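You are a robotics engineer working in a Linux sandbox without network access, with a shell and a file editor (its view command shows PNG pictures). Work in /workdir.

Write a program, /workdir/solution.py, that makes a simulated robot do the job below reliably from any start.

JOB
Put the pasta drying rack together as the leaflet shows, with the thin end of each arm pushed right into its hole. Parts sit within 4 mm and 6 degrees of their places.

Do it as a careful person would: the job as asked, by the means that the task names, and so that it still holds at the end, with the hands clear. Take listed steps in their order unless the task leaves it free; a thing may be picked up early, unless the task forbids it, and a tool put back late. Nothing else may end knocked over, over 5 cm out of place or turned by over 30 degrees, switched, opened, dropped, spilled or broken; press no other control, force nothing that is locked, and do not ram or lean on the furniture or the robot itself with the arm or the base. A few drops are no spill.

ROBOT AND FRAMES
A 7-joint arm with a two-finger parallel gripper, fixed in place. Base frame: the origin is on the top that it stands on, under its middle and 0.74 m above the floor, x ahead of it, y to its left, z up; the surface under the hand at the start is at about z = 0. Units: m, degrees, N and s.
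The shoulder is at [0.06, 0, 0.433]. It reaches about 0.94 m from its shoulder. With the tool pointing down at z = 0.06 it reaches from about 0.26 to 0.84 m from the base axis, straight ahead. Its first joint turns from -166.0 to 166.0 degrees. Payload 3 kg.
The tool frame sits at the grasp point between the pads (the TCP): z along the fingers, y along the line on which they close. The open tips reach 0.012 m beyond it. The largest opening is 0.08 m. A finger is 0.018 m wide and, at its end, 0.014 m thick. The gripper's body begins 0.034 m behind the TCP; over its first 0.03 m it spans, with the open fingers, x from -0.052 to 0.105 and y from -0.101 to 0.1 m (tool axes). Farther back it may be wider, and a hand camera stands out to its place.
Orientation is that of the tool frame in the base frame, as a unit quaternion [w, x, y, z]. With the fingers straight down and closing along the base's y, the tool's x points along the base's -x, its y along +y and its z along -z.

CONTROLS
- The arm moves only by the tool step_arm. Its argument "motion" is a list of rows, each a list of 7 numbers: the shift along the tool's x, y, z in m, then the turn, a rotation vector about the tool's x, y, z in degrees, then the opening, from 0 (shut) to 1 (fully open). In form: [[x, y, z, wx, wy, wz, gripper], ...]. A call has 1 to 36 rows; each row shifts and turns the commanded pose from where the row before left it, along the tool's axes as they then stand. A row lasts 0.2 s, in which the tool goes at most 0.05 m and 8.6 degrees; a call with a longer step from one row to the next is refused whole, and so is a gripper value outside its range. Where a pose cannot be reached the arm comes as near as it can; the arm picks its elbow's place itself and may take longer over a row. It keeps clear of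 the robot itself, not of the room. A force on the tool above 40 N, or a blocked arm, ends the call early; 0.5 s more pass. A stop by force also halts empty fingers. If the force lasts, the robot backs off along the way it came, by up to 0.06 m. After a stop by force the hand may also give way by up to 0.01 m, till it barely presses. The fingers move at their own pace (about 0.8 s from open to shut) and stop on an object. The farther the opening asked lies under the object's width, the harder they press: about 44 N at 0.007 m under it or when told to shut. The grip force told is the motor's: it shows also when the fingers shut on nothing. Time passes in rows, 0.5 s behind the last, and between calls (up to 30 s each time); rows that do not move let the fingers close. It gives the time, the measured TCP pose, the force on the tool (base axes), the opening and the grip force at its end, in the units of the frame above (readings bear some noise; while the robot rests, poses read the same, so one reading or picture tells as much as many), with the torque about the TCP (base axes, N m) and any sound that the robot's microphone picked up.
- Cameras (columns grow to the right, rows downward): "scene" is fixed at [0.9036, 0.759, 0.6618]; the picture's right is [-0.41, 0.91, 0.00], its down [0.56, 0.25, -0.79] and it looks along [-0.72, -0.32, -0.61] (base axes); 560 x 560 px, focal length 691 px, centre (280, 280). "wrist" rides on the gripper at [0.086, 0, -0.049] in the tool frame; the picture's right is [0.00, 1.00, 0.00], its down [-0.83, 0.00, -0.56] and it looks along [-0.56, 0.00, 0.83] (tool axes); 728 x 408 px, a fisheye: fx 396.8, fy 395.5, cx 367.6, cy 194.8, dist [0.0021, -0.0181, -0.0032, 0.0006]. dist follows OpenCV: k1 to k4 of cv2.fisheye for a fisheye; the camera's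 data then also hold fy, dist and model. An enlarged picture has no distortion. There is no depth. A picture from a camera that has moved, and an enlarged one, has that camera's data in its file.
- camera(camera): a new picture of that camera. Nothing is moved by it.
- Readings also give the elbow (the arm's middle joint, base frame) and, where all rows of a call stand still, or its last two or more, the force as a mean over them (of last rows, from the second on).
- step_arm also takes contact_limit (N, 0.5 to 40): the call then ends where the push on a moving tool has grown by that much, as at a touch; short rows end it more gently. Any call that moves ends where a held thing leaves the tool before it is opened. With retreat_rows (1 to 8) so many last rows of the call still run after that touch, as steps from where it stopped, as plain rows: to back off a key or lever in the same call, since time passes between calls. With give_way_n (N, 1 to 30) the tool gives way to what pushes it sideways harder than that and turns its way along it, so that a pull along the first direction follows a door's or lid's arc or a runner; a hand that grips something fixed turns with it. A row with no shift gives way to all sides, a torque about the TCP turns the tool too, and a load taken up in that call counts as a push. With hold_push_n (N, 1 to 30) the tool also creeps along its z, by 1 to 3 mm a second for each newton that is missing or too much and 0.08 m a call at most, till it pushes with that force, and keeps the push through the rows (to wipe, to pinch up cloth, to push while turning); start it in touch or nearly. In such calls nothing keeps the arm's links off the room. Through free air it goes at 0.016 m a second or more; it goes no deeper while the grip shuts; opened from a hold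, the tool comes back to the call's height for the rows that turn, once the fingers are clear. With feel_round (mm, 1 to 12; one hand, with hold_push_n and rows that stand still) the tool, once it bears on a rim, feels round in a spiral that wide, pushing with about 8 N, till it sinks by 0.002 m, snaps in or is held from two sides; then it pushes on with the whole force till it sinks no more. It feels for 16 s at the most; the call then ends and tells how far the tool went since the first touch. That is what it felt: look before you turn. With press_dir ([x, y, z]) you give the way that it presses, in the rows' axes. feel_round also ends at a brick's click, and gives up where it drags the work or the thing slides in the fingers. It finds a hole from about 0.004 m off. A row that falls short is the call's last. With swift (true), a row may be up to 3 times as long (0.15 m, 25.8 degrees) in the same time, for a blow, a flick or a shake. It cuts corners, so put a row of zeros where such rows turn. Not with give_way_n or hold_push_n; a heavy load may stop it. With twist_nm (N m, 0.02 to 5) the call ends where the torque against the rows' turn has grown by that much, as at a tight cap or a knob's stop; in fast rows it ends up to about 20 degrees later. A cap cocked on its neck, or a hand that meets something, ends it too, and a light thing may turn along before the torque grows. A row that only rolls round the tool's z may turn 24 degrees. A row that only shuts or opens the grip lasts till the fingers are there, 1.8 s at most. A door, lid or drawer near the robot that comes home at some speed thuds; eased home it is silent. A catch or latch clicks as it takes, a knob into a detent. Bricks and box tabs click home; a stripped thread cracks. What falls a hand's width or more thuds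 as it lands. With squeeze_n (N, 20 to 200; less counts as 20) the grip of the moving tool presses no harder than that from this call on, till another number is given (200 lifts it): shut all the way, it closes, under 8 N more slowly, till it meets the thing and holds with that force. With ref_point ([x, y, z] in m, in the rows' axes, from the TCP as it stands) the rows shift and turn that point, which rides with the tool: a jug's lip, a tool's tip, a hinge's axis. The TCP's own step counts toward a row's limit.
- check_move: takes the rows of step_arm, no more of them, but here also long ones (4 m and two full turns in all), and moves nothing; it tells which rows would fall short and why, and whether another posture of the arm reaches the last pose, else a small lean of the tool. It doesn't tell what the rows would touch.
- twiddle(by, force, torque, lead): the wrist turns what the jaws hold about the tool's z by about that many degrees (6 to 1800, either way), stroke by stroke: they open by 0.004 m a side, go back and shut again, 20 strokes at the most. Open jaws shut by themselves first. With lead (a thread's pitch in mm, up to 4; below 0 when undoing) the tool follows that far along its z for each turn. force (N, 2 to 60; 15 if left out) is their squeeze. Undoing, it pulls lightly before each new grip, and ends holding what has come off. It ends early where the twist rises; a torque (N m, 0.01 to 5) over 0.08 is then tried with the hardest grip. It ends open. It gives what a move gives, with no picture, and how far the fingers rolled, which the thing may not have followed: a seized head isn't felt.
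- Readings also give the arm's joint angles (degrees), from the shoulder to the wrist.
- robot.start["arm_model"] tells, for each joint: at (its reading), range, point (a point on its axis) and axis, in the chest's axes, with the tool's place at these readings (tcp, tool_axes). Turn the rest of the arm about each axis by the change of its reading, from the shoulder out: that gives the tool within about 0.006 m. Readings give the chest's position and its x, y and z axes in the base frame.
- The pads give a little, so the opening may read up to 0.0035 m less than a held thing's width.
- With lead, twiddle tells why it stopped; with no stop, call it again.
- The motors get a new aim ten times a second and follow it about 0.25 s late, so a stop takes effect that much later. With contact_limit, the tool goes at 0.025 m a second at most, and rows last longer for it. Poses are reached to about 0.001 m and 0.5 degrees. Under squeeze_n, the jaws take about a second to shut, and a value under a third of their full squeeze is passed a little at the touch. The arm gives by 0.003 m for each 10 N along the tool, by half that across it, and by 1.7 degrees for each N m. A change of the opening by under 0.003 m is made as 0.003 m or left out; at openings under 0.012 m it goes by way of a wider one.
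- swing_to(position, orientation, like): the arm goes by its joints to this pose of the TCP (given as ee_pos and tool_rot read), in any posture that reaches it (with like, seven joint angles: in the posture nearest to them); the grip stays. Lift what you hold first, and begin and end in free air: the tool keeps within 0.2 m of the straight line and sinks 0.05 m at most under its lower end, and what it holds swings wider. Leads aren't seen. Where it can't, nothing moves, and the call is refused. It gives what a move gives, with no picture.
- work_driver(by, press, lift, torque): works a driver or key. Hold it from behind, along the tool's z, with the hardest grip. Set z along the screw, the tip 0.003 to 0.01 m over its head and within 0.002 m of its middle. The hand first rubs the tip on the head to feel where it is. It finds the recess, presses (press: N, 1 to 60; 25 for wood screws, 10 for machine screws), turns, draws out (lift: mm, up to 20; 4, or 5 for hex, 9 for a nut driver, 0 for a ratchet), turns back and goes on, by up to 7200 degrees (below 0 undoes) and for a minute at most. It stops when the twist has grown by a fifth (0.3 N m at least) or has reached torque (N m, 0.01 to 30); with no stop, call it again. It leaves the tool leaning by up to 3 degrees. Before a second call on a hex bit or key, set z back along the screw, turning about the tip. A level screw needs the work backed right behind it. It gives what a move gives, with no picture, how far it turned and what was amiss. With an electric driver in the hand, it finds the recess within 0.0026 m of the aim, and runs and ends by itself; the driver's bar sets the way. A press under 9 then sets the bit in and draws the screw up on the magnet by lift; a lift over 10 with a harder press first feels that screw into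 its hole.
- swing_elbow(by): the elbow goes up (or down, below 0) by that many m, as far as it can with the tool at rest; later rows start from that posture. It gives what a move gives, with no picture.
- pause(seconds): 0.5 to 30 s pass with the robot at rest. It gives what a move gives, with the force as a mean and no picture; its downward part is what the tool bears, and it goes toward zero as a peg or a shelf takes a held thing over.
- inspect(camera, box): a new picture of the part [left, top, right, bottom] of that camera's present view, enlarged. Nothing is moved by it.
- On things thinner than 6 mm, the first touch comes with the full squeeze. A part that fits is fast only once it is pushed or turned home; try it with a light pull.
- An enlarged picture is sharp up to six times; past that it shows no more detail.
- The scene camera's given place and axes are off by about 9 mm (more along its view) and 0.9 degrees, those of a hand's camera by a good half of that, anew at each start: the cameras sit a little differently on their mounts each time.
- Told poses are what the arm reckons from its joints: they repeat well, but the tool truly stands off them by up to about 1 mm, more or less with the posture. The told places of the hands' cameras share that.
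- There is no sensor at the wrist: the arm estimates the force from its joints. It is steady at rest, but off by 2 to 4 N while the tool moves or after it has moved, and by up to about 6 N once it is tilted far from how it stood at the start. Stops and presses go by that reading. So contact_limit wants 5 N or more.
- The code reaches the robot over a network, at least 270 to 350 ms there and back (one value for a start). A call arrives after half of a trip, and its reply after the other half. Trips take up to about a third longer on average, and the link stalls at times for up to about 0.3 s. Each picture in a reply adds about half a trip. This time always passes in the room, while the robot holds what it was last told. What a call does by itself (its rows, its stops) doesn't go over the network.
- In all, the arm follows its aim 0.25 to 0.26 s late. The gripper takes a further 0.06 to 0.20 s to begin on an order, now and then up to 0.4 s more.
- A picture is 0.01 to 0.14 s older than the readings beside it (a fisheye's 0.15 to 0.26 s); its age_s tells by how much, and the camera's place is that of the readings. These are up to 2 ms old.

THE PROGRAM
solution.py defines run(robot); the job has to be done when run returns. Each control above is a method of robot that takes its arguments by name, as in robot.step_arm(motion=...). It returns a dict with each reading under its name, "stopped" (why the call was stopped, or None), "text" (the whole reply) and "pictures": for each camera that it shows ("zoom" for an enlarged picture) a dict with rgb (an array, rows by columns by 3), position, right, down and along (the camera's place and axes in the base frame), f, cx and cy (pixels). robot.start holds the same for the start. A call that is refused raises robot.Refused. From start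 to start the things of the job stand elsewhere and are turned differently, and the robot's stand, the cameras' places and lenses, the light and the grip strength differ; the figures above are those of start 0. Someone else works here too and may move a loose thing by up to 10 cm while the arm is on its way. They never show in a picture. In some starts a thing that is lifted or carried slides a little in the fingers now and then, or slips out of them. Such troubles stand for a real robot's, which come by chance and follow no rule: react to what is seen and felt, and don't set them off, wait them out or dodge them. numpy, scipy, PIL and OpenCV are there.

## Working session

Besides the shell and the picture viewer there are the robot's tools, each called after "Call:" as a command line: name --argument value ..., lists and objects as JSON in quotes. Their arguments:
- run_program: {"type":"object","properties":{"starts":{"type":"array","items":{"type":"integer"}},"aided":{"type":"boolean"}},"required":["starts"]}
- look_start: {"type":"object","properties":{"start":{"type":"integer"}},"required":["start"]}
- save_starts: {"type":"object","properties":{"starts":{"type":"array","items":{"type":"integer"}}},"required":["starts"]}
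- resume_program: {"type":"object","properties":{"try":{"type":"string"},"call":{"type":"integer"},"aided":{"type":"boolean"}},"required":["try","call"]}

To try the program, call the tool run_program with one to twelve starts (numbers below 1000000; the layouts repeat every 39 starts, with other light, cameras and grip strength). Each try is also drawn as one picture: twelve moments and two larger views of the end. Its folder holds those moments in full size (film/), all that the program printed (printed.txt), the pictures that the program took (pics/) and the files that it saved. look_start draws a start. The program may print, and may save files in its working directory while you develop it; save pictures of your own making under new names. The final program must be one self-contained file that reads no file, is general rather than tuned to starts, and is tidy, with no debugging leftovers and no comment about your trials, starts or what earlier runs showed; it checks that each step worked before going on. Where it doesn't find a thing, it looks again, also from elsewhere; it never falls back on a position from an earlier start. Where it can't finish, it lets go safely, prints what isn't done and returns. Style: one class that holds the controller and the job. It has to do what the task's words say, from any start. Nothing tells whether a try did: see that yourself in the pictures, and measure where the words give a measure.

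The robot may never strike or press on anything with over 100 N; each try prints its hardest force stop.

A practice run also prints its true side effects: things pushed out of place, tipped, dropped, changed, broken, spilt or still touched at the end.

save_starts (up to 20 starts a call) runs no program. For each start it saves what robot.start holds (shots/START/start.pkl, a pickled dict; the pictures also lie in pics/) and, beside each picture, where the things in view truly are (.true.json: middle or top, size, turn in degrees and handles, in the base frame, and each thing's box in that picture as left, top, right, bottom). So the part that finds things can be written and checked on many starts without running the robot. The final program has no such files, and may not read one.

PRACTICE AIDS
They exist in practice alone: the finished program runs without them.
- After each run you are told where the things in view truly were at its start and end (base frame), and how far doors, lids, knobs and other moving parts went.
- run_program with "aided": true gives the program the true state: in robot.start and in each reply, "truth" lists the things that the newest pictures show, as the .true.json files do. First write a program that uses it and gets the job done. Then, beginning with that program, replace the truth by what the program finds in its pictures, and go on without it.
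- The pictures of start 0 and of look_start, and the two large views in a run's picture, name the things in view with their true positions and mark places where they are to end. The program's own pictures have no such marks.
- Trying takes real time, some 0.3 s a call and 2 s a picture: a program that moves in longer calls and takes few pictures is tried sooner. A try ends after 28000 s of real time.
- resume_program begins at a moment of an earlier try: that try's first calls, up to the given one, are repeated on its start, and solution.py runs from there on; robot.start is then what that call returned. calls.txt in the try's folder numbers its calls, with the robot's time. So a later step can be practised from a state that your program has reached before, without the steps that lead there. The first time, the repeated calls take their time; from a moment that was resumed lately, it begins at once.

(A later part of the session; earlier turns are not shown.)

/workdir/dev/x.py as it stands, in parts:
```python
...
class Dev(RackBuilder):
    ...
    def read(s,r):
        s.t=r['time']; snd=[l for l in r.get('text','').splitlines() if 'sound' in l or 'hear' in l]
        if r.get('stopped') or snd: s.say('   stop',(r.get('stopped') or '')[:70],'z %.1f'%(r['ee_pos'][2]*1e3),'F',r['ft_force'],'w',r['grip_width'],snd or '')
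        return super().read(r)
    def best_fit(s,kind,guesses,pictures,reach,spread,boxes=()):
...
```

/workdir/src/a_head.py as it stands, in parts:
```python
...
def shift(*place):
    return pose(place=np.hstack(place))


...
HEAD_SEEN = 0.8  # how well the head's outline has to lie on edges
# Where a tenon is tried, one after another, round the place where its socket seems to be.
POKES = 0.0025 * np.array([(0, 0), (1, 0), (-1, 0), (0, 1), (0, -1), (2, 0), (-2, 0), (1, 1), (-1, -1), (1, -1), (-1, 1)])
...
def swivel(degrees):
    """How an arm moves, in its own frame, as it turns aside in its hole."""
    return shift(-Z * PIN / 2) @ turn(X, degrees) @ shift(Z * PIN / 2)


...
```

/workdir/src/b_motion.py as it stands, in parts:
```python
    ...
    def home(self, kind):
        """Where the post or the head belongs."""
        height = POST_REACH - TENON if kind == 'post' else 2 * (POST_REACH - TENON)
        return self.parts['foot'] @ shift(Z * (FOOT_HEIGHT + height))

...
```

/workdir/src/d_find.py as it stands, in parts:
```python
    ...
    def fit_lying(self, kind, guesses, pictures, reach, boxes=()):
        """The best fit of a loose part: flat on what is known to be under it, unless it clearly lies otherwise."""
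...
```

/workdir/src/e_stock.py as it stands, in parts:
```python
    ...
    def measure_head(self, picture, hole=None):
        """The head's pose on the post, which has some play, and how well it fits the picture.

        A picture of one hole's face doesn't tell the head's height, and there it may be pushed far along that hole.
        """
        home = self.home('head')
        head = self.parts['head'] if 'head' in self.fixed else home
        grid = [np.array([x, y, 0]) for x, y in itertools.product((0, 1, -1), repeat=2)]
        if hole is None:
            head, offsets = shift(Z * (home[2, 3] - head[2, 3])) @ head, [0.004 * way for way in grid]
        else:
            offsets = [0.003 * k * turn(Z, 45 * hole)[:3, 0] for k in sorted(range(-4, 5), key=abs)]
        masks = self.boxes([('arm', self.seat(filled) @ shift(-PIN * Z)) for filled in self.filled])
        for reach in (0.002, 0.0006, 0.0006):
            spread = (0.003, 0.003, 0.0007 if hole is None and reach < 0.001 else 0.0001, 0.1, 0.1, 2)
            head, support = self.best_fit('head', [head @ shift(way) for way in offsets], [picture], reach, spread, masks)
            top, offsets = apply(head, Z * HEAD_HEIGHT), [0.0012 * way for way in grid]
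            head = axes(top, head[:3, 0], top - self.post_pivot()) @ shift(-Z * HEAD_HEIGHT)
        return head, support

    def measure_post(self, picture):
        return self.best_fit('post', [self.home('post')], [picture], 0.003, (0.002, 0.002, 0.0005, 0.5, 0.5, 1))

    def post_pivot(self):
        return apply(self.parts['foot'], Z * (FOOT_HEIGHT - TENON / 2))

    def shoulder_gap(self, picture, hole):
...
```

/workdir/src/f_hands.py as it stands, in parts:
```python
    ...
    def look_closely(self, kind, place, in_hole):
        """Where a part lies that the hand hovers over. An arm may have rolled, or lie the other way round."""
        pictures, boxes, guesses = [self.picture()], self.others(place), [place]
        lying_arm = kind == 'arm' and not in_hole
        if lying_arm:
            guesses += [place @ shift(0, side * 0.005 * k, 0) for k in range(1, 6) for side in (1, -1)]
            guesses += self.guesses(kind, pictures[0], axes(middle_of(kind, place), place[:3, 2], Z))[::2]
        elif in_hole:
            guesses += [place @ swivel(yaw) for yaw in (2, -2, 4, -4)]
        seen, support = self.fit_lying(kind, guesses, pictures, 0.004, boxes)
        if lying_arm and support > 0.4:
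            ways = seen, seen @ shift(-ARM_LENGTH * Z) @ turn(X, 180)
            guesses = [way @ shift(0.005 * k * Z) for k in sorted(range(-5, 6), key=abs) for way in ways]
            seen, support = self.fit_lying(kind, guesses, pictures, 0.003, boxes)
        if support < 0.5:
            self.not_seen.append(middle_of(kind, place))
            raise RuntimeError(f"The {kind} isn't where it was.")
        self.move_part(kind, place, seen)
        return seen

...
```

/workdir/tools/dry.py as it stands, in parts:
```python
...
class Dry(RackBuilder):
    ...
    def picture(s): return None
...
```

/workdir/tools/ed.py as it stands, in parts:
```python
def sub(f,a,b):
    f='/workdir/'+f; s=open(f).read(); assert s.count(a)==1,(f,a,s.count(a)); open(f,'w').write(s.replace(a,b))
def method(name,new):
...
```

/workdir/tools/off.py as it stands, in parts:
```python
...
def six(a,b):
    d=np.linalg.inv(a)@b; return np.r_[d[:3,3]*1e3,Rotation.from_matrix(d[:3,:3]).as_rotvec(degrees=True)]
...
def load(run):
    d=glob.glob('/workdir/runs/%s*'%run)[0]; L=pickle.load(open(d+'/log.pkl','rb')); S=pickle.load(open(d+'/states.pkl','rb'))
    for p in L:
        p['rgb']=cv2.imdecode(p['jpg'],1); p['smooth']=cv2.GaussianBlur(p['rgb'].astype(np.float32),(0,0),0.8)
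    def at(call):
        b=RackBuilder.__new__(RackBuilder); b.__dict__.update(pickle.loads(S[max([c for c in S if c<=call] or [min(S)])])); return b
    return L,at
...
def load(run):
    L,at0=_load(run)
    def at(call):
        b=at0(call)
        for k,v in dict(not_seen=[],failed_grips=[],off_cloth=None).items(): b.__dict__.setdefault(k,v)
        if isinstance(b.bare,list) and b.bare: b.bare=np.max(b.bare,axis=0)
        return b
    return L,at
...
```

```bash
cd /workdir; cat src/g_job.py; cat dev/x.py dev/full.py dev/g1.py dev/mk.sh; cat tools/ed.py tools/off.py
```

```text
    # ---- The post and the head ----

    def press_on(self, seat, pokes):
        """Lowers the held part onto its seat, trying at each of the offsets. Returns whether it came to bear there."""
        for x, y in pokes:
            target = self.carrying(seat @ shift(x, y, 0))
            self.glide(shift(0.036 * Z) @ target, 0.01)
            self.glide(shift(-0.012 * Z) @ target, 0.002, contact_limit=9)
            if -0.009 < self.tool[2, 3] - target[2, 3] < 0.011:
                self.glide(shift(Z * (self.tool[2, 3] - self.aim[2, 3])) @ self.aim, 0.002)
                return True
            self.glide(shift(0.036 * Z) @ target, 0.01)
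        self.glide(shift(0.07 * Z) @ target, 0.01)
        return False

    def over_seat(self, seats):
        """Carries the held part over the handiest of several equal seats, and returns that."""
        strokes = [[shift(rise * Z) @ self.carrying(seat) for rise in (0.075, 0.035, 0)] for seat in seats]
        number = self.go(strokes, [0] * len(seats), opening=OPENINGS[self.held[0]])
        if number is None:
            raise RuntimeError(f"The {self.held[0]} can't be brought to its place.")
        return seats[number]

    def centre_camera(self):
        """The pads centre what they hold, so an offset that shows there is the camera's. Far views stay as they are."""
        aside = 1.25 * self.held[1][1, 3]
        self.mount = self.mount @ nudge([-aside, 0, 0, 0, aside / 0.35, 0])

    def feel_end(self, seat):
        """Touches the foot beside its socket to learn where the held post ends, which the camera can't see."""
        target = self.carrying(shift(Z * TENON) @ seat @ shift(0.02, 0, 0))
        self.glide(shift(0.03 * Z) @ target, 0.01)
        if self.glide(shift(-0.035 * Z) @ target, 0.002, contact_limit=9):
            raise RuntimeError("The post doesn't reach down to the foot.")
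        self.held = 'post', self.held[1] @ shift(Z * (self.tool[2, 3] - target[2, 3]))
        self.glide(shift(0.012 * Z) @ self.aim, 0.006)

    def mount_post(self):
        """Step 2: the post goes into the foot."""
        foot, taken = self.parts['foot'], self.held
        if self.view(middle_of('foot', foot), 0.28, 0):
            picture = self.picture()
            self.check_load(picture)
            self.centre_camera()
            self.held = taken
            foot, support = self.fit_lying('foot', [foot], [picture], 0.003)
            if support < 0.6:
                raise RuntimeError("The foot isn't where it was.")
            self.parts['foot'] = foot
        seat = self.over_seat([self.home('post') @ turn(Z, 90 * k) @ turn(X, 180) for k in range(4)])
        self.check_load(self.zoom(apply(self.tool @ self.held[1], [-0.02 * Z, 0.07 * Z]), 0.02))
        slid = np.linalg.norm(apply(self.held[1], POST_REACH * Z) - apply(taken[1], POST_REACH * Z)) > 0.004
        self.held = ('post', self.squared(*self.held)) if slid else taken
        self.feel_end(seat)
        if not self.press_on(seat, POKES):
            raise RuntimeError("The post didn't go into the foot.")
        self.leave_on_rack()

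    def leave_on_rack(self):
        """Lets go of the post or the head and looks whether it stays."""
        kind = self.held[0]
        self.fixed.add(kind)
        self.parts[kind] = self.home(kind)
        self.let_go(self.aim @ shift(-0.055 * Z))
        self.check_rack()
        if kind not in self.fixed:
            raise RuntimeError(f"The {kind} didn't stay in its place.")

    def mount_head(self):
        """Step 3: the head goes onto the post. Its square socket fits one way in two."""
        for pokes, twist in itertools.product((POKES[:1], POKES[:5]), (0, 45)):
            seat = self.over_seat([self.home('head') @ turn(Z, 90 * k + twist) for k in range(4)])
            picture = self.picture()
            self.check_load(picture)
            post, support = self.measure_post(picture)
            if support < 0.5:
                raise RuntimeError("The post isn't where it was.")
            lean = apply(post, Z * POST_REACH) - apply(self.home('post'), Z * POST_REACH)
            if self.press_on(shift(lean * [1, 1, 0]) @ seat, pokes):
                self.leave_on_rack()
                return
        raise RuntimeError("The head didn't go onto the post.")

    # ---- The arms ----

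    @staticmethod
    def open_holes(filled):
        """Steps 4 and 5: the holes square to the foot's sides come before the diagonal ones."""
        return [hole for hole in range(0, 8, 2) if hole not in filled] or [h for h in range(8) if h not in filled]

    def follow_head(self, picture, hole=None):
        """Measures where the head now leans to."""
        head, support = self.measure_head(picture, hole)
        if support < 0.6:
            raise RuntimeError("The head isn't where it was.")
        self.parts['head'] = head

    def face_picture(self, hole):
        return self.zoom(apply(self.seat(hole), [(0, 0.024, -0.035), (0, -0.024, -0.035), (0.01, 0, 0.01)]), 0.003)

    def insertion(self, hole, roll, grip):
        """The tool's poses with an arm's tip over the head, drawn back, before the hole, just in, further and past home."""
        return [shift(rise * Z) @ self.seat(hole, ENTRY_SLOPE, PIN - depth) @ turn(Z, roll) @ np.linalg.inv(grip)
                for depth, rise in ((0.042, 0.03), (-0.01, 0.03), (-0.007, 0), (0.007, 0), (0.011, 0), (PIN + 0.007, 0))]

    def mount_arm(self):
        """The held arm goes into a hole, unless it has swung in the fingers so that another way is needed."""
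        options, grip = list(itertools.product(self.open_holes(self.filled), ROLLS)), self.held[1]
        number = self.go([self.insertion(hole, roll, grip) for hole, roll in options],
                         [abs(roll) / 25 + 10 * (hole != self.next_hole) for hole, roll in options],
                         opening=OPENINGS['arm'], loaded=3)
        if number is None:
            self.next_hole = None
            return
        hole, roll = options[number]
        for rise in (0, -0.001, 0.001):
            picture = self.zoom(np.vstack([apply(self.parts['head'], SHAPES['head'][0]), self.tool[:3, 3]]), 0.006)
            if not self.measure_load(picture) or self.held[1][2, 2] < -0.5:
                self.held = 'hanging arm', np.eye(4)
                self.glide(self.insertion(hole, roll, grip)[1])
                raise RuntimeError('The arm has swung down in the fingers.')
            if gap(grip, self.held[1])[1] > 6:
                return
            self.follow_head(picture)
            if self.enter(hole, roll, rise):
                self.push_home(hole)
                return
        raise RuntimeError("The arm didn't find its hole.")

    def eased(self, target, rise):
        """Poses that go to the target and there ease the held arm up and down, so that its pin doesn't bind."""
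        return between(self.aim, target, 0.002, 1) + [shift(rise * share * Z) @ target
                                                     for share in (0.5, 1, 1, 0.5, 0, -0.5, -1, -1, -0.5, 0)]

    def pin_depth(self, hole):
        """How far the held arm's pin is in a hole, wherever it has pushed the head; 0 if that doesn't show."""
        head, support = self.measure_head(self.face_picture(hole), hole)
        seat = head @ np.linalg.inv(self.parts['head']) @ self.seat(hole)
        return (np.linalg.inv(seat) @ self.tool @ self.held[1])[2, 3] + PIN if support > 0.6 else 0

    def enter(self, hole, roll, rise):
        """From over the head, sets the held arm's pin in a hole. Returns whether it went in, and else goes back.

        A pin that rests on the rim tips the post through its play, and the hole rises with that. A pin
        that the head follows on the way back is in after all.
        """
        over, back, before, just_in, further, _ = shift(rise * Z) @ self.insertion(hole, roll, self.held[1])
        self.run_rows(between(self.aim, back, 0.015, 4) + between(back, before, 0.01, 4) + [before])
        for target, enough in ((just_in, 0.0035), (shift(0.0015 * Z) @ further, 0.0035), (before, 0.001)):
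            self.run_rows(self.eased(target, 0.0015), contact_limit=9)
            if self.pin_depth(hole) > enough:
                return True
        self.run_rows(between(self.aim, back, 0.01, 4) + between(back, over, 0.015, 4) + [over])
        return False

    def twist(self):
        """How far the head is turned in its play."""
        return heading((np.linalg.inv(self.home('head')) @ self.parts['head'])[:3, 0])

    def push_home(self, hole):
        """Pushes the held arm in till the post has given all it can, eases the post back, lets go and looks."""
        head = self.parts['head']
        untwist = head @ turn(Z, np.clip(-self.twist(), -2.5, 2.5)) @ np.linalg.inv(head)
        seat = untwist @ self.seat(hole, ENTRY_SLOPE)
        inward = unit(seat[:3, 2] * [1, 1, 0])
        pivot = apply(self.parts['foot'], Z * FOOT_HEIGHT) + POST_HALF * inward
        lean = np.degrees((head - self.home('head'))[:3, 3] @ inward / (head[2, 3] - pivot[2]))
        home = self.carrying(axes(seat[:3, 3], (self.tool @ self.held[1])[:3, 0], seat[:3, 2]))

        def leaning(angle):
            tilt = turn(np.cross(Z, inward), angle - np.clip(lean - 0.5, 0, 1))
            return shift(pivot) @ tilt @ shift(-pivot) @ home

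        for angle, rise in ((1.3, 0.001), (1.9, 0.0015), (2.3, 0.002)):
            self.run_rows(self.eased(leaning(angle), rise), contact_limit=9)
            if self.pin_depth(hole) > PIN - SEATED:
                self.glide(leaning(0.6), 0.001)
                break
        away = self.aim @ shift(-0.035 * Z)
        overhang = ((away @ self.wrist @ self.mount)[:3, 3] - seat[:3, 3]) @ inward + PIN
        self.let_go(shift(-inward * np.clip(overhang - 0.006, 0, 0.025)) @ away)
        self.filled.add(hole)
        picture = self.face_picture(hole)
        self.follow_head(picture, hole)
        seen, support = self.measure_arm(picture, hole)
        if support < 0.6:
            raise RuntimeError("The arm didn't stay in its hole.")
        self.seating[hole] = seen

    def push_again(self, hole):
        """Takes hold of an arm that stands out of its hole or points aside, and pushes it home."""
        out, yaw = self.seating.pop(hole)
        arm = self.seat(hole, -SAG * out, out) @ swivel(yaw)
        self.filled.remove(hole)
        self.move_part('arm', None, arm)
        if not (self.take_hold('arm', arm, self.grips('arm'), in_hole=True) and self.held):
            raise RuntimeError("An arm on the rack can't be reached.")
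        self.push_home(hole)

    def onward_costs(self, grips, strokes):
        """For each of several strokes of an arm, how awkward it is with each of the grips."""
        held = np.array([self.squared('arm', np.linalg.inv(on)) for _, on, _ in grips])
        _, samples, groups = np.unique(held[:, 0].round(2), True, True, axis=0)
        costs = np.full((len(strokes), len(samples)), np.inf)
        strokes = [stroke @ grip for stroke in np.array(strokes) for grip in np.linalg.inv(held[samples])]
        for number, _, cost in self.choose(strokes, [0] * len(strokes), OPENINGS['arm'], loaded=0)[::-1]:
            costs.flat[number] = cost
        return costs[:, groups]

    def hole_costs(self, grips):
        """For each empty hole, how awkward it is to put an arm in with each of the grips."""
        filled, costs = self.filled, {}
        for hole in set(range(8)) - filled:
            self.filled = filled | {0, 2, 4, 6} if hole % 2 else filled
            by_roll = self.onward_costs(grips, [self.insertion(hole, roll, np.eye(4)) for roll in ROLLS])
            costs[hole] = (by_roll + np.abs(ROLLS)[:, None] / 25).min(0)
        self.filled = filled
        return costs

    def ways_to_take(self, arms, grips):
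        """For each lying arm the grips that reach it: their numbers, their costs and which holes' arms would bar them."""
        strokes = np.array([[arm @ above, arm @ on] for arm in arms for above, on, _ in grips])
        ranked = self.choose(strokes, [cost for *_, cost in grips] * len(arms), OPENINGS['arm'], 0.0015, loaded=0)
        if not ranked:
            return [(np.zeros(0, int), np.zeros(0), np.zeros((0, 8), bool))] * len(arms)
        numbers, first, costs = map(np.array, zip(*ranked))
        postures = np.vstack([first, self.solve(strokes[numbers, 1], first, 6, 0.05)[0]])
        room = [self.clearance(postures, OPENINGS['arm'], False, self.boxes([('arm', self.seat(hole))]))
                for hole in range(8)]
        barred = np.reshape(room, (8, 2, -1)).min(1).T < 0.014
        which, numbers = np.divmod(numbers, len(grips))
        return [(numbers[which == k], costs[which == k], barred[which == k]) for k in range(len(arms))]

    def schedule(self, grips, hole_costs):
        """Orders the loose arms and the holes so that the rack bars the way to as few arms as can be.

        Returns (arm, hole, whether the arm has first to be laid elsewhere) for each.
        """
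        ways = [self.ways_to_take([arm], grips)[0] for arm in self.loose_arms]

        @functools.cache
        def step_cost(arm, hole, filled):
            numbers, costs, barred = ways[arm]
            costs = (costs + hole_costs[hole][numbers])[~barred[:, list(filled)].any(1)]
            return costs.min(initial=RELAY_COST)

        @functools.cache
        def best(arms, filled):
            plans = []
            for arm, hole in itertools.product(arms, self.open_holes(filled)):
                cost, (rest_cost, rest) = step_cost(arm, hole, filled), best(arms - {arm}, filled | {hole})
                plans.append((cost + rest_cost, [(arm, hole, cost == RELAY_COST)] + rest))
            return min(plans, default=(0, []))

        plan = best(frozenset(range(len(ways))), frozenset(self.filled))[1]
        return [(self.loose_arms[arm], hole, barred) for arm, hole, barred in plan]

    def fetch_arm(self):
        """Picks up the next arm, or first one that couldn't be taken in its turn and has to be laid elsewhere."""
        def pick(arm, grips, onward):
            grips = [(above, on, cost + more) for (above, on, cost), more in zip(grips, onward) if more < np.inf]
            return grips and self.pick('arm', arm, grips)

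        grips, any_grips = self.grips('arm'), self.grips('arm', any_way=True)
        hole_costs = self.hole_costs(grips)
        plan = self.schedule(grips, hole_costs)
        self.next_hole = None
        spots = self.free_spots() if any(barred for *_, barred in plan) else []
        if spots:
            costs = self.onward_costs(any_grips, [[shift(0.05 * Z) @ spot, shift(0.008 * Z) @ spot] for spot, _ in spots])
            costs = (costs + [[cost] for _, cost in spots]).min(0)
            if any(pick(arm, any_grips, costs) for arm, _, barred in plan if barred):
                return
            if any(self.shove('arm', arm) for arm, _, barred in plan if barred):
                return
        for arm, hole, _ in plan:
            self.next_hole = hole if hole in self.open_holes(self.filled) else plan[0][1]
            if pick(arm, grips, hole_costs[self.next_hole]):
                return
        raise RuntimeError('No loose arm can be taken.')

    # ---- The job ----

    def advance(self):
        """Does the next piece of the job. Returns whether the rack is complete."""
        if self.stale and not (self.held and self.held[0] != 'arm'):
            self.take_stock()
        if self.held and (self.stale or self.misfits > 2 or not self.mountable()):
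            self.set_aside()
        elif self.held:
            self.misfits += 1
            {'post': self.mount_post, 'head': self.mount_head, 'arm': self.mount_arm}[self.held[0]]()
        elif 'head' not in self.fixed:
            kind = 'head' if 'post' in self.fixed else 'post'
            place = self.parts.get(kind)
            if place is None or not (self.pick(kind, place, self.grips(kind)) or self.shove(kind, place)):
                raise RuntimeError(f"The {kind} can't be taken.")
        elif self.unseated():
            self.push_again(self.unseated()[0])
        elif len(self.filled) < 8:
            self.fetch_arm()
        else:
            return self.finish()
        return False

    def unseated(self):
        return [hole for hole, (out, _) in self.seating.items() if out > SEATED]

    def finish(self):
        """Looks the whole rack over and straightens the arm that has crept farthest. Returns whether all was right."""
        self.check_rack()
        if len(self.filled) < 8:
            raise RuntimeError('An arm has left its hole.')
        if self.unseated():
            return False
        aside, hole = max((max(abs(yaw), abs(0.8 * yaw + self.twist())), hole)
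                          for hole, (_, yaw) in self.seating.items())
        if aside < STRAIGHT or self.straightened == 6:
            return True
        self.straightened += 1
        self.push_again(hole)
        return False

    def mountable(self):
        """Whether the held part is the one that is due, and held so that it can go in."""
        kind, grip = self.held
        if kind == 'arm':
            return 'head' in self.fixed and self.next_hole is not None and np.linalg.norm(grip[:3, 3]) > 0.03
        return kind == 'post' or 'post' in self.fixed

    def give_up(self):
        """Lays down what is held, draws back and tells what is left to do."""
        try:
            if self.held:
                self.set_aside()
            if self.board is not None:
                self.view(self.board[:3, 3], 0.5, 0)
        except RuntimeError as setback:
            print(setback)
        if self.held:
            self.glide(shift(-self.aim[2, 3] * Z) @ self.aim, 0.005, contact_limit=6)
            self.let_go(self.aim @ shift(-0.05 * Z))
        left = [f'the {kind} is not in place' for kind in ('post', 'head') if kind not in self.fixed]
        seated = len(self.seating) - len(self.unseated())
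        print('Not done:', ', '.join(left + [f'{8 - seated} of the 8 arms are not seen right in their holes']) + '.')

    def build(self):
        """Works on till the rack is complete or many tries in a row have brought it no further."""
        furthest = tries = 0
        while tries < 40:
            try:
                if self.advance():
                    print('The rack is put together.')
                    return
                tries += 1
            except RuntimeError as setback:
                print(setback)
                self.stale = True
                tries += 3
            if len(self.fixed) + len(self.filled) > furthest:
                furthest, tries = len(self.fixed) + len(self.filled), 0
        self.give_up()


def run(robot):
    RackBuilder(robot).build()

import pickle, time, traceback, io
np.set_printoptions(precision=2,suppress=True,linewidth=160)
inv=np.linalg.inv
def six(a,b):
    d=inv(a)@b; return np.r_[d[:3,3]*1e3,Rotation.from_matrix(d[:3,:3]).as_rotvec(degrees=True)]
class Wrap:
    def __init__(s,r,base=0): s.r=r; s.n=base; s.start=r.start; s.Refused=r.Refused; s.refused=[]; s.truth=[]
    def __getattr__(s,k):
        f=getattr(s.r,k)
        def g(**a):
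            s.n+=1
            try: r=f(**a); s.truth.append((s.n,k,[(t['name'],t['centre'],t.get('yaw')) for t in r.get('truth',[]) if t['name'].startswith('rack')])) if isinstance(r,dict) and r.get('truth') else 0; return r
            except s.Refused as e: s.n-=1; s.refused.append((s.n,str(e)[:300])); raise
        return g
class Dev(RackBuilder):
    def __init__(s,robot,state=None):
        s.log=[]; s.states={}; s.t=0; s.lines=[]
        if state is None: super().__init__(Wrap(robot)); s.first=robot.start['arm_model'],robot.start['chest position']
        else:
            s.__dict__.update(state); s.robot=Wrap(robot,state['ncall']); s.log=[]; s.states={}; s.lines=[]
            s.__dict__.setdefault('off_cloth',None)
            if 'seating' not in state: s.seating={h:(o,0) for h,o in s.standing_out.items()}; s.straightened=0
    def say(s,*a): s.lines.append('[%d %.0fs p%d] '%(s.robot.n,s.t,len(s.log))+' '.join(str(x) for x in a))
    def keep(s,p,mounted=True):
        p=super().keep(p,mounted); q={k:v for k,v in p.items() if k not in('smooth','rgb')}; q['jpg']=cv2.imencode('.png',p['rgb'])[1]; q['call']=s.robot.n; q['mount']=getattr(s,'mount',np.eye(4)); s.log.append(q); return p
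    def read(s,r):
        s.t=r['time']; snd=[l for l in r.get('text','').splitlines() if 'sound' in l or 'hear' in l]
        if r.get('stopped') or snd: s.say('   stop',(r.get('stopped') or '')[:70],'z %.1f'%(r['ee_pos'][2]*1e3),'F',r['ft_force'],'w',r['grip_width'],snd or '')
        return super().read(r)
    def best_fit(s,kind,guesses,pictures,reach,spread,boxes=()):
        r=super().best_fit(kind,guesses,pictures,reach,spread,boxes)
        import sys; who=sys._getframe(1).f_code.co_name
        if who=='fit_lying': who=sys._getframe(2).f_code.co_name
        if r[0] is None or who=='measure_head' and reach>0.001: s.second=False; return r
        if who=='measure_head' and not s.second: s.second=True; return r
        if r[1]>0.45 and who!='spot' or who not in('spot','measure_arm'): s.log[-1].setdefault('fits',[]).append((kind,r[0],r[1]))
        if who not in('spot','measure_arm'): s.say('   fit',who,kind,'%.2f'%r[1],six(guesses[0],r[0]).round(1))
        return r
    def measure_arm(s,p,h):
        r=super().measure_arm(p,h)
        if r[1]>0.4 or h in s.filled: s.say('   arm',h,'out %.1f yaw %.1f sup %.2f twist %.1f'%(r[0][0]*1e3,r[0][1],r[1],s.twist()))
        return r
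    def shoulder_gap(s,p,h):
        import sys
        r=super().shoulder_gap(p,h)
        if sys._getframe(1).f_code.co_name!='measure_arm': s.say('   gap',h,'%.1f'%(r*1e3))
        return r
    def pin_depth(s,h):
        r=super().pin_depth(h); s.say('   depth %.1f'%(r*1e3),'tip vs rest',(inv(s.seat(h))@s.tool@s.held[1])[:3,3].round(4)*1e3); return r
    def schedule(s,*a):
        r=super().schedule(*a); s.say('   plan',*['%s>%d%s'%(apply(inv(s.board),middle_of('arm',x))[:2].round(2),h,'*'*int(b)) for x,h,b in r]); return r
    def snapshot(s):
        s.ncall=s.robot.n; s.states[s.ncall]=pickle.dumps({k:v for k,v in s.__dict__.items() if k not in('robot','log','states','lines')})
    def advance(s):
        s.snapshot()
        try: return super().advance()
        except RuntimeError as e: s.say('SETBACK',e); print('[%d]'%s.robot.n,end=' '); raise
    def save(s):
        s.snapshot(); pickle.dump(s.robot.truth,open('truth.pkl','wb')); pickle.dump(s.log,open('log.pkl','wb')); pickle.dump(s.states,open('states.pkl','wb')); open('trace.txt','w').write('\n'.join(s.lines+['REFUSED %s %s'%r for r in s.robot.refused])+'\n')
def traced(name):
    def f(s,*a,**k):
        s.say(name,*[x for x in a if isinstance(x,(str,int))]); t=time.process_time()
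        r=getattr(RackBuilder,name)(s,*a,**k)
        if name=='take_stock': s.say('   stock',list(s.parts),len(s.loose_arms),'fixed',s.fixed,s.filled,'mount',six(np.eye(4),s.mount).round(1))
        if name=='take_hold': s.say('   held',r,s.width,s.held and six(np.eye(4),s.held[1]).round(0),apply(inv(s.board),middle_of(a[0],a[1])).round(3))
        if name=='feel_end': s.say('   grip',six(np.eye(4),s.held[1]).round(1))
        if name=='enter': s.say('   entered',r)
        return r
    setattr(Dev,name,f)
for n in 'take_stock take_hold set_aside mount_post mount_head mount_arm push_home push_again shove shed check_rack give_up press_on enter feel_end'.split():
    if hasattr(RackBuilder,n): traced(n)
def resume(robot,run,call):
    import glob
    return Dev(robot,pickle.loads(pickle.load(open(glob.glob('/workdir/runs/%s/states.pkl'%run)[0],'rb'))[call]))
def drive(b,f=None):
    try: (f or b.build)()
    except Exception: print(traceback.format_exc()[-1200:])
    finally: b.save(); print("refused",[n for n,_ in b.robot.refused],"calls",b.robot.n,'time',b.t,'cpu %.0f'%time.process_time())
def tr(b,label=''):
    r=b.robot.camera(camera='scene'); b.scene=r['pictures']['scene']; T=r['truth']
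    f=[t for t in T if t['name']=='rack foot'][0]; c=np.array(f['centre']); out=[]
    for t in T:
        if t['name'] in('rack head','rack arm') and t['centre'][2]>0.1:
            v=np.array(t['centre'])-c; out.append('%s r%.1f@%.0f z%.0f %s'%(t['name'][5],np.hypot(*v[:2])*1e3,heading(v),t['centre'][2]*1e3,t['foot_top_z'] if 'arm' in t['name'] else t['yaw']))
    print(label,*out)
def szoom(b,P,size):
    c=b.scene; v=np.array(P)-c['position']; z=v@c['along']; u=v@c['right']/z*c['f']+c['cx']+14; w=v@c['down']/z*c['f']+c['cy']; h=size/2/z*c['f']
    u=np.clip(u,h,560-h); w=np.clip(w,h,560-h); b.keep(b.robot.inspect(camera='scene',box=[float(x) for x in(u-h,w-h,u+h,w+h)])['pictures']['zoom'])
_rr=RackBuilder.run_rows
def run_rows(s,poses,**o):
    r=_rr(s,poses,**o)
    if getattr(Dev,'VERB',0): s.say('      rows',len(poses),r,'err',six(poses[-1],s.tool).round(1))
    return r
Dev.run_rows=run_rows
_sw=RackBuilder.swing
def swing(s,p):
    n=len(s.robot.refused); q=s.joints.copy(); r=_sw(s,p)
    if len(s.robot.refused)>n: s.say('   refusedswing',np.degrees(q).round(),np.degrees(p).round(),s.tool[:3,3].round(3),s.forward(p[None])[0][0][:3,3].round(3))
    if getattr(Dev,'VERB',0): s.say('      swing',r,'err',six(s.aim,s.tool).round(1))
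    return r
Dev.swing=swing
def run(robot): drive(Dev(robot))
def run(robot):
    b=resume(robot,'039_start96',237)
    L=pickle.load(open('/workdir/runs/039_start96/log.pkl','rb'))[1:4]
    for p in L: p['rgb']=cv2.imdecode(p['jpg'],1); p['smooth']=cv2.GaussianBlur(p['rgb'].astype(np.float32),(0,0),0.8)
    b.map_table(L); drive(b)
cd /workdir; cat src/*.py dev/x.py dev/$1.py > solution.py
def sub(f,a,b):
    f='/workdir/'+f; s=open(f).read(); assert s.count(a)==1,(f,a,s.count(a)); open(f,'w').write(s.replace(a,b))
def method(name,new):
    import glob,re
    for f in glob.glob('/workdir/src/*.py'):
        s=open(f).read(); m=re.search(r'(    @staticmethod\n)?    def %s\('%name,s)
        if m:
            e=re.search(r'\n(\n    def |\n    @|\n    # ----|\n\ndef )|\Z',s[m.end():]); j=m.end()+e.start()
            open(f,'w').write(s[:m.start()]+new.strip('\n')+(s[j:] or '\n')); return
    raise KeyError(name)
# offline helpers: load the solution's pieces, make a builder with true poses
import glob, pickle, json, numpy as np, time, sys
src=''.join(open(f).read() for f in sorted(glob.glob('/workdir/src/*.py')))
exec(compile(src,'sol','exec'),globals())
np.set_printoptions(precision=3,suppress=True,linewidth=160)
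class Fake:
    class Refused(Exception): pass
    def __init__(s,n): s.start=pickle.load(open(f'/workdir/shots/{n}/start.pkl','rb'))
def hd(deg): return np.array([np.cos(np.radians(deg)),np.sin(np.radians(deg)),0])
def truth(n):
    T=json.load(open(f'/workdir/shots/{n}/pics/000_scene.true.json'))['things']
    g=lambda k:[t for t in T if t['name']=='rack '+k]
    arms=g('arm'); C=np.array([a['centre'] for a in arms]); ex=unit(C[7]-C[3]); ey=np.cross(Z,ex)
    board=axes(C.mean(0)*[1,1,0]+0.045*ey,ex,Z)
    f,p,h=g('foot')[0],g('post')[0],g('head')[0]
    parts=dict(foot=axes(np.r_[f['centre'][:2],0.012],hd(f['yaw']),Z),post=axes(np.array(p['centre']),Z,hd(p['yaw']+90)),head=axes(np.r_[h['centre'][:2],0.012],hd(h['yaw']),Z))
    return board,parts,[axes(c+ey*ARM_LENGTH/2,Z,ey) for c in C]
def builder(n):
    b=RackBuilder(Fake(n)); b.board,b.parts,b.loose_arms=truth(n); return b
def logs(b,run,n):
    L=pickle.load(open(f'/workdir/runs/{run:03d}_start{n}/log.pkl','rb')); out=[]
    for p in L:
        q=b.keep(p); q['width']=p.get('width',0.08); out.append(q)
    return out
def six(a,b):
    d=np.linalg.inv(a)@b; return np.r_[d[:3,3]*1e3,Rotation.from_matrix(d[:3,:3]).as_rotvec(degrees=True)]
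inv=np.linalg.inv
def load(run):
    d=glob.glob('/workdir/runs/%s*'%run)[0]; L=pickle.load(open(d+'/log.pkl','rb')); S=pickle.load(open(d+'/states.pkl','rb'))
    for p in L:
        p['rgb']=cv2.imdecode(p['jpg'],1); p['smooth']=cv2.GaussianBlur(p['rgb'].astype(np.float32),(0,0),0.8)
    def at(call):
        b=RackBuilder.__new__(RackBuilder); b.__dict__.update(pickle.loads(S[max([c for c in S if c<=call] or [min(S)])])); return b
    return L,at
def draw(b,p,fits,size=None):
    im=p['rgb'][...,::-1].copy(); im=np.clip(im*(200/np.percentile(im,95)),0,255).astype(np.uint8); k=1
    if size: k=size/im.shape[0]; im=cv2.resize(im,None,fx=k,fy=k,interpolation=cv2.INTER_AREA)
    for kind,place,*_ in fits:
        pts,n,_=b.outline(p,kind,place); P=apply(place,pts); ok=b.in_sight(dict(p,load=None if p['load'] and p['load'][0]==kind else p['load']),P)
        px=(b.project(p,apply(inv(b.eye(p)),P))+0.5)*k-0.5
        for q,o in zip(px,ok):
            if np.abs(q).max()<5000: cv2.circle(im,tuple(np.round(q).astype(int).tolist()),1 if o else 0,((0,255,0) if kind!='arm' else (255,80,0)) if o else (0,0,255),-1)
    return im
def montage(ims,cols,f='out/a.png'):
    h=max(i.shape[0] for i in ims); w=max(i.shape[1] for i in ims); rows=-(-len(ims)//cols); M=np.zeros((rows*h,cols*w,3),np.uint8)
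    for k,i in enumerate(ims): M[k//cols*h:k//cols*h+i.shape[0],k%cols*w:k%cols*w+i.shape[1]]=i
    cv2.imwrite(f,M)
_load=load
def load(run):
    L,at0=_load(run)
    def at(call):
        b=at0(call)
        for k,v in dict(not_seen=[],failed_grips=[],off_cloth=None).items(): b.__dict__.setdefault(k,v)
        if isinstance(b.bare,list) and b.bare: b.bare=np.max(b.bare,axis=0)
        return b
    return L,at
def ends(b,a): return apply(inv(b.board)@a,[0*Z,-ARM_LENGTH*Z]).round(3).tolist()
```

```bash
cd /workdir; cat src/*.py > solution.py; grep -n "SETBACK\|measure_post\|look_closely" runs/043_start13/trace.txt | head -50; ls runs | tail -5
```

```text
46:[44 153s p13]    fit look_closely post 0.95 [ 0.  -0.4 -0.  -0.2 -0.  -0. ]
61:[67 206s p16]    fit measure_post post 0.99 [-1.1 -5.2  0.2 -0.   0.1 -0.2]
63:[70 212s p17]    fit look_closely head 0.23 [-4.3 -1.3  0.2 -0.  -0.  -2. ]
64:[70 212s p17] SETBACK The head isn't where it was.
68:[81 231s p21]    fit measure_post post 0.95 [ 2.4 -1.8  0.5  0.   0.  -0.4]
87:[83 242s p22]    fit look_closely head 0.75 [ 0.   1.4 -0.6  0.   0.  -2.5]
90:[87 253s p22] SETBACK The head slipped out of the fingers.
97:[103 288s p29]    fit measure_post post 0.20 [ 0.3  2.9 -0.   0.1  0.1 -0.2]
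99:[105 292s p30]    fit measure_post post 0.98 [-1.7  1.2  0.3 -0.1  0.  -0.4]
116:[107 309s p31]    fit look_closely head 0.83 [-1.   1.8 -0.7  0.   0.  -0.7]
120:[114 323s p32]    fit measure_post post 0.92 [-3.8  1.6 -0.1  0.2  0.6 -0.2]
124:[120 334s p33]    fit measure_post post 0.40 [ 2.1  1.4  0.1 -0.5  0.  -0.1]
125:[120 334s p33] SETBACK The post isn't where it was.
135:[144 382s p41]    fit measure_post post 0.18 [ 0.1  3.2 -0.   0.1  0.1 -0.3]
137:[146 386s p42]    fit measure_post post 0.97 [-1.6  1.4  0.3  0.   0.1 -0.4]
157:[153 460s p45]    fit look_closely head 0.88 [-0.8 -1.7 -0.2 -0.  -0.  -0.3]
161:[160 476s p46]    fit measure_post post 0.90 [-3.8  1.6 -0.1  0.2  0.6 -0.2]
165:[166 486s p47]    fit measure_post post 0.38 [ 2.1  1.2  0.1 -0.5 -0.1 -0.1]
166:[166 486s p47] SETBACK The post isn't where it was.
172:[185 520s p52]    fit measure_post post 0.94 [ 2.8 -1.5  0.5  0.1  0.  -0.5]
188:[187 530s p53]    fit look_closely head 0.18 [-2.5  1.5 -0.1  0.  -0.   0.2]
189:[187 530s p53] SETBACK The head isn't where it was.
196:[203 566s p60]    fit measure_post post 0.17 [ 1.3  3.6 -0.   0.2  0.3 -0.3]
198:[205 570s p61]    fit measure_post post 0.97 [-1.4  0.9  0.3 -0.1 -0.  -0.5]
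217:[209 621s p63]    fit look_closely head 0.80 [ 1.6  0.2 -0.8 -0.   0.  -1. ]
221:[216 636s p64]    fit measure_post post 0.91 [-4.   1.8 -0.2  0.2  0.7 -0.2]
228:[226 674s p66]    fit look_closely arm 0.94 [-0.   0.3 -4.7 -0.1  0.   0. ]
229:[226 674s p66]    fit look_closely arm 0.95 [-0. -0. -0.  0.  0.  0.]
232:[230 684s p66] SETBACK The arm slipped out of the fingers.
251:[244 722s p71]    fit look_closely arm 0.84 [-0.   3.6  2.6  0.3  0.   0. ]
252:[244 722s p71]    fit look_closely arm 0.93 [-0.   0.   6.7 -0.   0.  -0. ]
256:[246 730s p72]    fit look_closely arm 0.86 [0.  3.6 1.1 0.3 0.  0. ]
257:[246 730s p72]    fit look_closely arm 0.96 [ 0.  -0.   7.8  0.   0.  -0. ]
261:[248 739s p73]    fit look_closely arm 0.86 [ 0.   3.9  2.3  0.1 -0.   0. ]
262:[248 739s p73]    fit look_closely arm 0.93 [ 0.   0.   5.3 -0.  -0.  -0. ]
266:[250 750s p74]    fit look_closely arm 0.87 [-0.   3.8  0.   0.1  0.  -0. ]
267:[250 750s p74]    fit look_closely arm 0.92 [-0.   0.   7.9 -0.   0.  -0. ]
271:[252 761s p75]    fit look_closely arm 0.89 [-0.  -0.4  0.2  0.   0.   0. ]
272:[252 761s p75]    fit look_closely arm 0.89 [-0. -0.  0. -0.  0.  0.]
290:[273 833s p81]    fit look_closely arm 0.92 [-0.   2.6 -3.1 -0.1  0.  -0. ]
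291:[273 833s p81]    fit look_closely arm 0.92 [-0.  0. -0. -0.  0. -0.]
294:[277 844s p81] SETBACK The arm slipped out of the fingers.
313:[295 900s p86]    fit look_closely arm 0.93 [ 0.   1.4 -3.7  0.6 -0.  -0. ]
314:[295 900s p86]    fit look_closely arm 0.93 [ 0. -0. -0.  0. -0. -0.]
320:[313 951s p88]    fit look_closely arm 0.93 [ 0.  -3.1  1.  -0.3  0.   0. ]
321:[313 951s p88]    fit look_closely arm 0.93 [ 0. -0.  0.  0.  0.  0.]
336:[333 997s p93]    fit look_closely arm 0.92 [-1.5  3.  -1.4  0.  -0.2 -0. ]
337:[333 997s p93]    fit look_closely arm 0.92 [-0.  0. -0. -0.  0. -0.]
364:[371 1107s p99]    fit look_closely arm 0.93 [-0.  -3.6  1.2 -0.   0.  -0. ]
365:[371 1107s p99]    fit look_closely arm 0.93 [-0. -0.  0. -0.  0.  0.]
042_start96
043_start13
043_start22
043_start26
043_start9
```

```bash
cd /workdir; cat > /tmp/e1.py <<'E'
exec(open('tools/ed.py').read())
sub('src/a_head.py',"# Where a tenon is tried,","# A place and the eight round it, from which a fit is tried.\nGRID = np.array([(x, y, 0) for x, y in itertools.product((0, 1, -1), repeat=2)])\n# Where a tenon is tried,")
sub('src/e_stock.py',"        grid = [np.array([x, y, 0]) for x, y in itertools.product((0, 1, -1), repeat=2)]\n","")
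sub('src/e_stock.py',"[0.004 * way for way in grid]","0.004 * GRID")
sub('src/e_stock.py',"[0.0012 * way for way in grid]","0.0012 * GRID")
method('measure_post','''
    def measure_post(self, picture):
        """The post's pose in the foot, and how well it fits the picture."""
        guesses = [shift(offset) @ self.home('post') for offset in 0.004 * GRID]
        return self.best_fit('post', guesses, [picture], 0.003, (0.002, 0.002, 0.0005, 0.5, 0.5, 1))
''')
sub('src/f_hands.py',"""            guesses += [place @ swivel(yaw) for yaw in (2, -2, 4, -4)]
""","""            guesses += [place @ swivel(yaw) for yaw in (2, -2, 4, -4)]
        else:
            guesses += [shift(offset) @ place for offset in 0.005 * GRID[1:]]
""")
E
python3 /tmp/e1.py; cat > /tmp/t1.py <<'E'
exec(open('tools/off.py').read())
L,at=load('043_start13')
for k in (16,21,29,30,32,33,41,42,46,47,52,60,61,64):
    p=L[k-1]; b=at(p['call']); b.mount=p['mount']
    pl,s=b.measure_post(p); print(k,p['call'],'%.2f'%s,six(b.home('post'),pl).round(1))
for k in (17,22,31,45,53,63):
    p=L[k-1]; b=at(p['call']); b.mount=p['mount']; b.picture=lambda p=p:p
    o=b.parts['head']
    try: pl=b.look_closely('head',o,False); print(k,six(o,pl).round(1), b.fit_lying('head',[pl],[p],0.004)[1])
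    except RuntimeError as e: print(k,e)
E
python3 /tmp/t1.py
```

```text
16 67 0.99 [-1.1 -5.2  0.2 -0.   0.1 -0.2]
21 81 0.96 [ 0.8 -5.1  0.5  0.   0.  -0.4]
29 103 0.98 [ 0.6 -0.9  0.3  0.1  0.  -0.1]
30 105 0.98 [ 3.6 -2.7  0.3 -0.1  0.  -0.3]
32 114 0.94 [-3.8  1.9 -0.2  0.4  0.6 -0.1]
33 120 0.96 [-5.1  3.7 -0.1  0.5  0.3  0.1]
41 144 0.95 [-4.7  3.1  0.5  0.1 -0.  -0.2]
42 146 0.97 [-1.6  1.1  0.3  0.   0.1 -0.5]
46 160 0.91 [-3.8  2.3 -0.1 -0.1  0.6 -0.3]
47 166 0.94 [-5.6  3.6 -0.2  0.5  0.3 -0.2]
52 185 0.94 [-2.9  2.7  0.5  0.1  0.  -0.3]
60 203 0.96 [ 1.2 -0.4  0.4  0.2 -0.  -0.3]
61 205 0.97 [ 4.5 -3.2  0.4 -0.1 -0.  -0.6]
64 216 0.93 [-4.1  2.  -0.3  0.3  0.7 -0.1]
17 [-7.1 -2.8 -0.8  0.   0.  -1.7] 0.8890704758710258
22 [-7.5 -3.3 -0.6  0.   0.  -1.6] 0.8305321460066165Traceback (most recent call last):
  File "/tmp/t1.py", line 8, in <module>
    o=b.parts['head']
      ~~~~~~~^^^^^^^^
KeyError: 'head'
```

```bash
cd /workdir; sed -n 1,125p runs/043_start13/trace.txt | grep -v "fit take_stock\|    arm " | cut -c1-170; cat dev/shove.py
```

```text
[0 0s p0] take_stock
[9 16s p4]    stock ['foot', 'post', 'head'] 8 fixed set() set() mount [ 3.1 -7.7  5.   0.1 -0.   0.7]
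[11 34s p4] BAD push 3
[15 46s p4] take_stock
[23 60s p7]    stock ['foot', 'head', 'post'] 8 fixed set() set() mount [ 3.1 -7.7  5.   0.1 -0.   0.7]
[23 60s p7] take_hold post
[23 60s p7]    held False 0.08 None [-0.17  0.14  0.03]
[23 60s p7] shove post
[28 100s p7]    stop stopped in row 14: the force on the tool changed by as much as was ask z 37.5 F [2.0, -0.9, 0.4] w 0.0 
[29 101s p7] take_stock
[37 116s p10]    fit place_foot foot 0.41 [-0.9  0.6  0.1 -0.  -0.   0.1]
[39 121s p11]    fit place_foot foot 0.31 [-1.   0.5  0.1 -0.  -0.   0.1]
[41 126s p12]    stock ['foot', 'post', 'head'] 8 fixed set() set() mount [ 3.1 -7.7  5.   0.1 -0.   0.7]
[41 126s p12] take_hold post
[44 153s p13]    fit look_closely post 0.95 [ 0.  -0.4 -0.  -0.2 -0.  -0. ]
[47 161s p13]    held True 0.0257 [19.  0. 15.  0. 66.  0.] [-0.17  0.1   0.03]
[48 162s p13] mount_post
[50 166s p14]    fit measure_load post 0.77 [-0.   2.6  0.  -0.7  0.1  0. ]
[50 166s p14]    fit measure_load post 0.95 [-0.   2.5 -3.7 -0.7  0.1  0. ]
[50 166s p14]    fit mount_post foot 0.92 [-3.7 -0.2  0.1  0.  -0.  -0.1]
[53 174s p15]    fit measure_load post 0.98 [-0.2  0.2  0.  -0.7  0.   0. ]
[53 174s p15] feel_end
[55 182s p15]    stop stopped in row 19: the force on the tool changed by as much as was ask z 182.1 F [0.5, -0.7, 0.6] w 0.0257 
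[56 183s p15]    grip [17.8  0.  14.1  0.  66.2  0. ]
[56 183s p15] press_on
[58 187s p15]    stop stopped in row 9: the force on the tool changed by as much as was aske z 182.1 F [1.0, -0.6, 0.9] w 0.0257 
[61 195s p15]    stop stopped in row 21: the force on the tool changed by as much as was ask z 158.4 F [-0.5, -0.2, 0.8] w 0.0257 
[64 200s p15] check_rack
[67 206s p16]    fit measure_head head 0.16 [ 1.2 -0.   0.1 -0.  -0.  -0.2]
[67 206s p16]    fit measure_post post 0.99 [-1.1 -5.2  0.2 -0.   0.1 -0.2]
[67 206s p16] take_hold head
[70 212s p17]    fit look_closely head 0.23 [-4.3 -1.3  0.2 -0.  -0.  -2. ]
[70 212s p17] SETBACK The head isn't where it was.
[70 212s p17] take_stock
[78 225s p20] check_rack
[81 231s p21]    fit measure_head head 0.06 [-0.   0.1  0.   0.  -0.  -0.2]
[81 231s p21]    fit measure_post post 0.95 [ 2.4 -1.8  0.5  0.   0.  -0.4]
[81 231s p21]    stock ['foot', 'post', 'head'] 8 fixed {'post'} set() mount [-0.  -7.7  5.   0.1  0.5  0.7]
[81 231s p21] take_hold head
[83 242s p22]    fit look_closely head 0.75 [ 0.   1.4 -0.6  0.   0.  -2.5]
[86 251s p22]    held True 0.058 [  0.   0.  31. 180.   0.  -0.] [0.06 0.1  0.04]
[87 253s p22]    stop stopped in row 6: the held thing left the tool; the commanded pose is  z 112.3 F [0.2, -1.9, -0.3] w 0.03 
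[87 253s p22] SETBACK The head slipped out of the fingers.
[87 253s p22] take_stock
[95 267s p25]    fit place_foot foot 0.44 [-0.7 -0.5  0.1  0.  -0.  -0.1]
[97 272s p26]    fit place_foot foot 0.34 [-0.7 -0.5  0.1  0.  -0.  -0.1]
[99 278s p27]    fit place_foot foot 0.41 [ 1.  -3.9 -0.1 -0.  -0.   0. ]
[101 283s p28] check_rack
[103 288s p29]    fit measure_head head 0.18 [ 0.   0.1  0.1 -0.   0.   0.1]
[103 288s p29]    fit measure_post post 0.20 [ 0.3  2.9 -0.   0.1  0.1 -0.2]
[105 292s p30]    fit measure_head head 0.17 [-0.1 -0.   0.   0.   0.  -0.2]
[105 292s p30]    fit measure_post post 0.98 [-1.7  1.2  0.3 -0.1  0.  -0.4]
[105 292s p30]    stock ['foot', 'post', 'head'] 8 fixed {'post'} set() mount [-0.  -7.7  5.   0.1  0.5  0.7]
[105 292s p30] take_hold head
[107 309s p31]    fit look_closely head 0.83 [-1.   1.8 -0.7  0.   0.  -0.7]
[110 318s p31]    held True 0.058 [ -0.   0.  31. 180.   0.   0.] [0.07 0.09 0.04]
[111 320s p31] mount_head
[114 323s p32]    fit measure_load head 0.94 [-0.2 -0.2 -0.7 -0.4 -0.4 -0.3]
[114 323s p32]    fit measure_post post 0.92 [-3.8  1.6 -0.1  0.2  0.6 -0.2]
[114 323s p32] press_on
[116 329s p32]    stop stopped in row 10: the force on the tool changed by as much as was ask z 280.4 F [-0.6, -2.3, 1.4] w 0.058 
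[120 334s p33]    fit measure_load head 0.96 [ 0.  -0.1 -0.  -0.1  0.1  0. ]
[120 334s p33]    fit measure_post post 0.40 [ 2.1  1.4  0.1 -0.5  0.  -0.1]
[120 334s p33] SETBACK The post isn't where it was.
class Bad(Dev):
    stage=0
    def side_push(s,kind,place,sign,far):
        s.move_part(kind,place,None); m=middle_of(kind,place); d=sign*s.board[:3,1]; F=axes(m,d,Z); h=WIDTHS[kind]/2
        st=[[F@shift(t)@turn(Z,yaw)@turn(X,180)@turn(Y,p)@shift(-(shallow(p)+0.0015)*Z) for t in((-h-0.03,0,0.055),(-h-0.03,0,0))] for yaw in(0,180) for p in (0,25,-25)]
        n=s.go(st,[0,1,1,0,1,1],opening=0,travel=0); s.say('BAD push',n)
        if n is not None:
            s.touch(st[n][1]); s.glide(shift(d*(far+0.021))@s.aim,0.004,contact_limit=7); s.glide(shift(-0.01*d)@s.aim); s.glide(shift(0.06*Z)@s.aim)
        s.move_part(kind,None,place); s.stale=True
    def advance(s):
        if s.stage==0 and not s.stale:
            s.stage=1
        if s.stage==0:
            s.take_stock(); s.stage=1; s.side_push('post',s.parts['post'],1,0.038)
        if s.stage==1 and 'head' in s.fixed and not s.held and not s.stale and len(s.filled)>=2:
            arm=max(s.loose_arms,key=lambda a:-abs(abs(apply(inv(s.board),middle_of('arm',a))[0])-0.19)-abs(apply(inv(s.board),middle_of('arm',a))[1]+0.05))
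            s.pick('arm',arm,s.grips('arm',True))
            if s.held:
                s.stage=2; sp=[(s.board@shift(x,-0.2,ARM_RADIUS)@turn(Z,w)@axes(X*ARM_LENGTH/2,Z,X),0) for x in (0.15,-0.15,0.2,-0.2) for w in (0,180)]
                s.free_spots=lambda:sp; s.set_aside(); del s.free_spots
                s.side_push('arm',s.loose_arms[-1],1,0.046)
        if s.stage==2 and len(s.filled)>=3: s.say('END'); return True
        return super().advance()
def run(robot): drive(Bad(robot))
```

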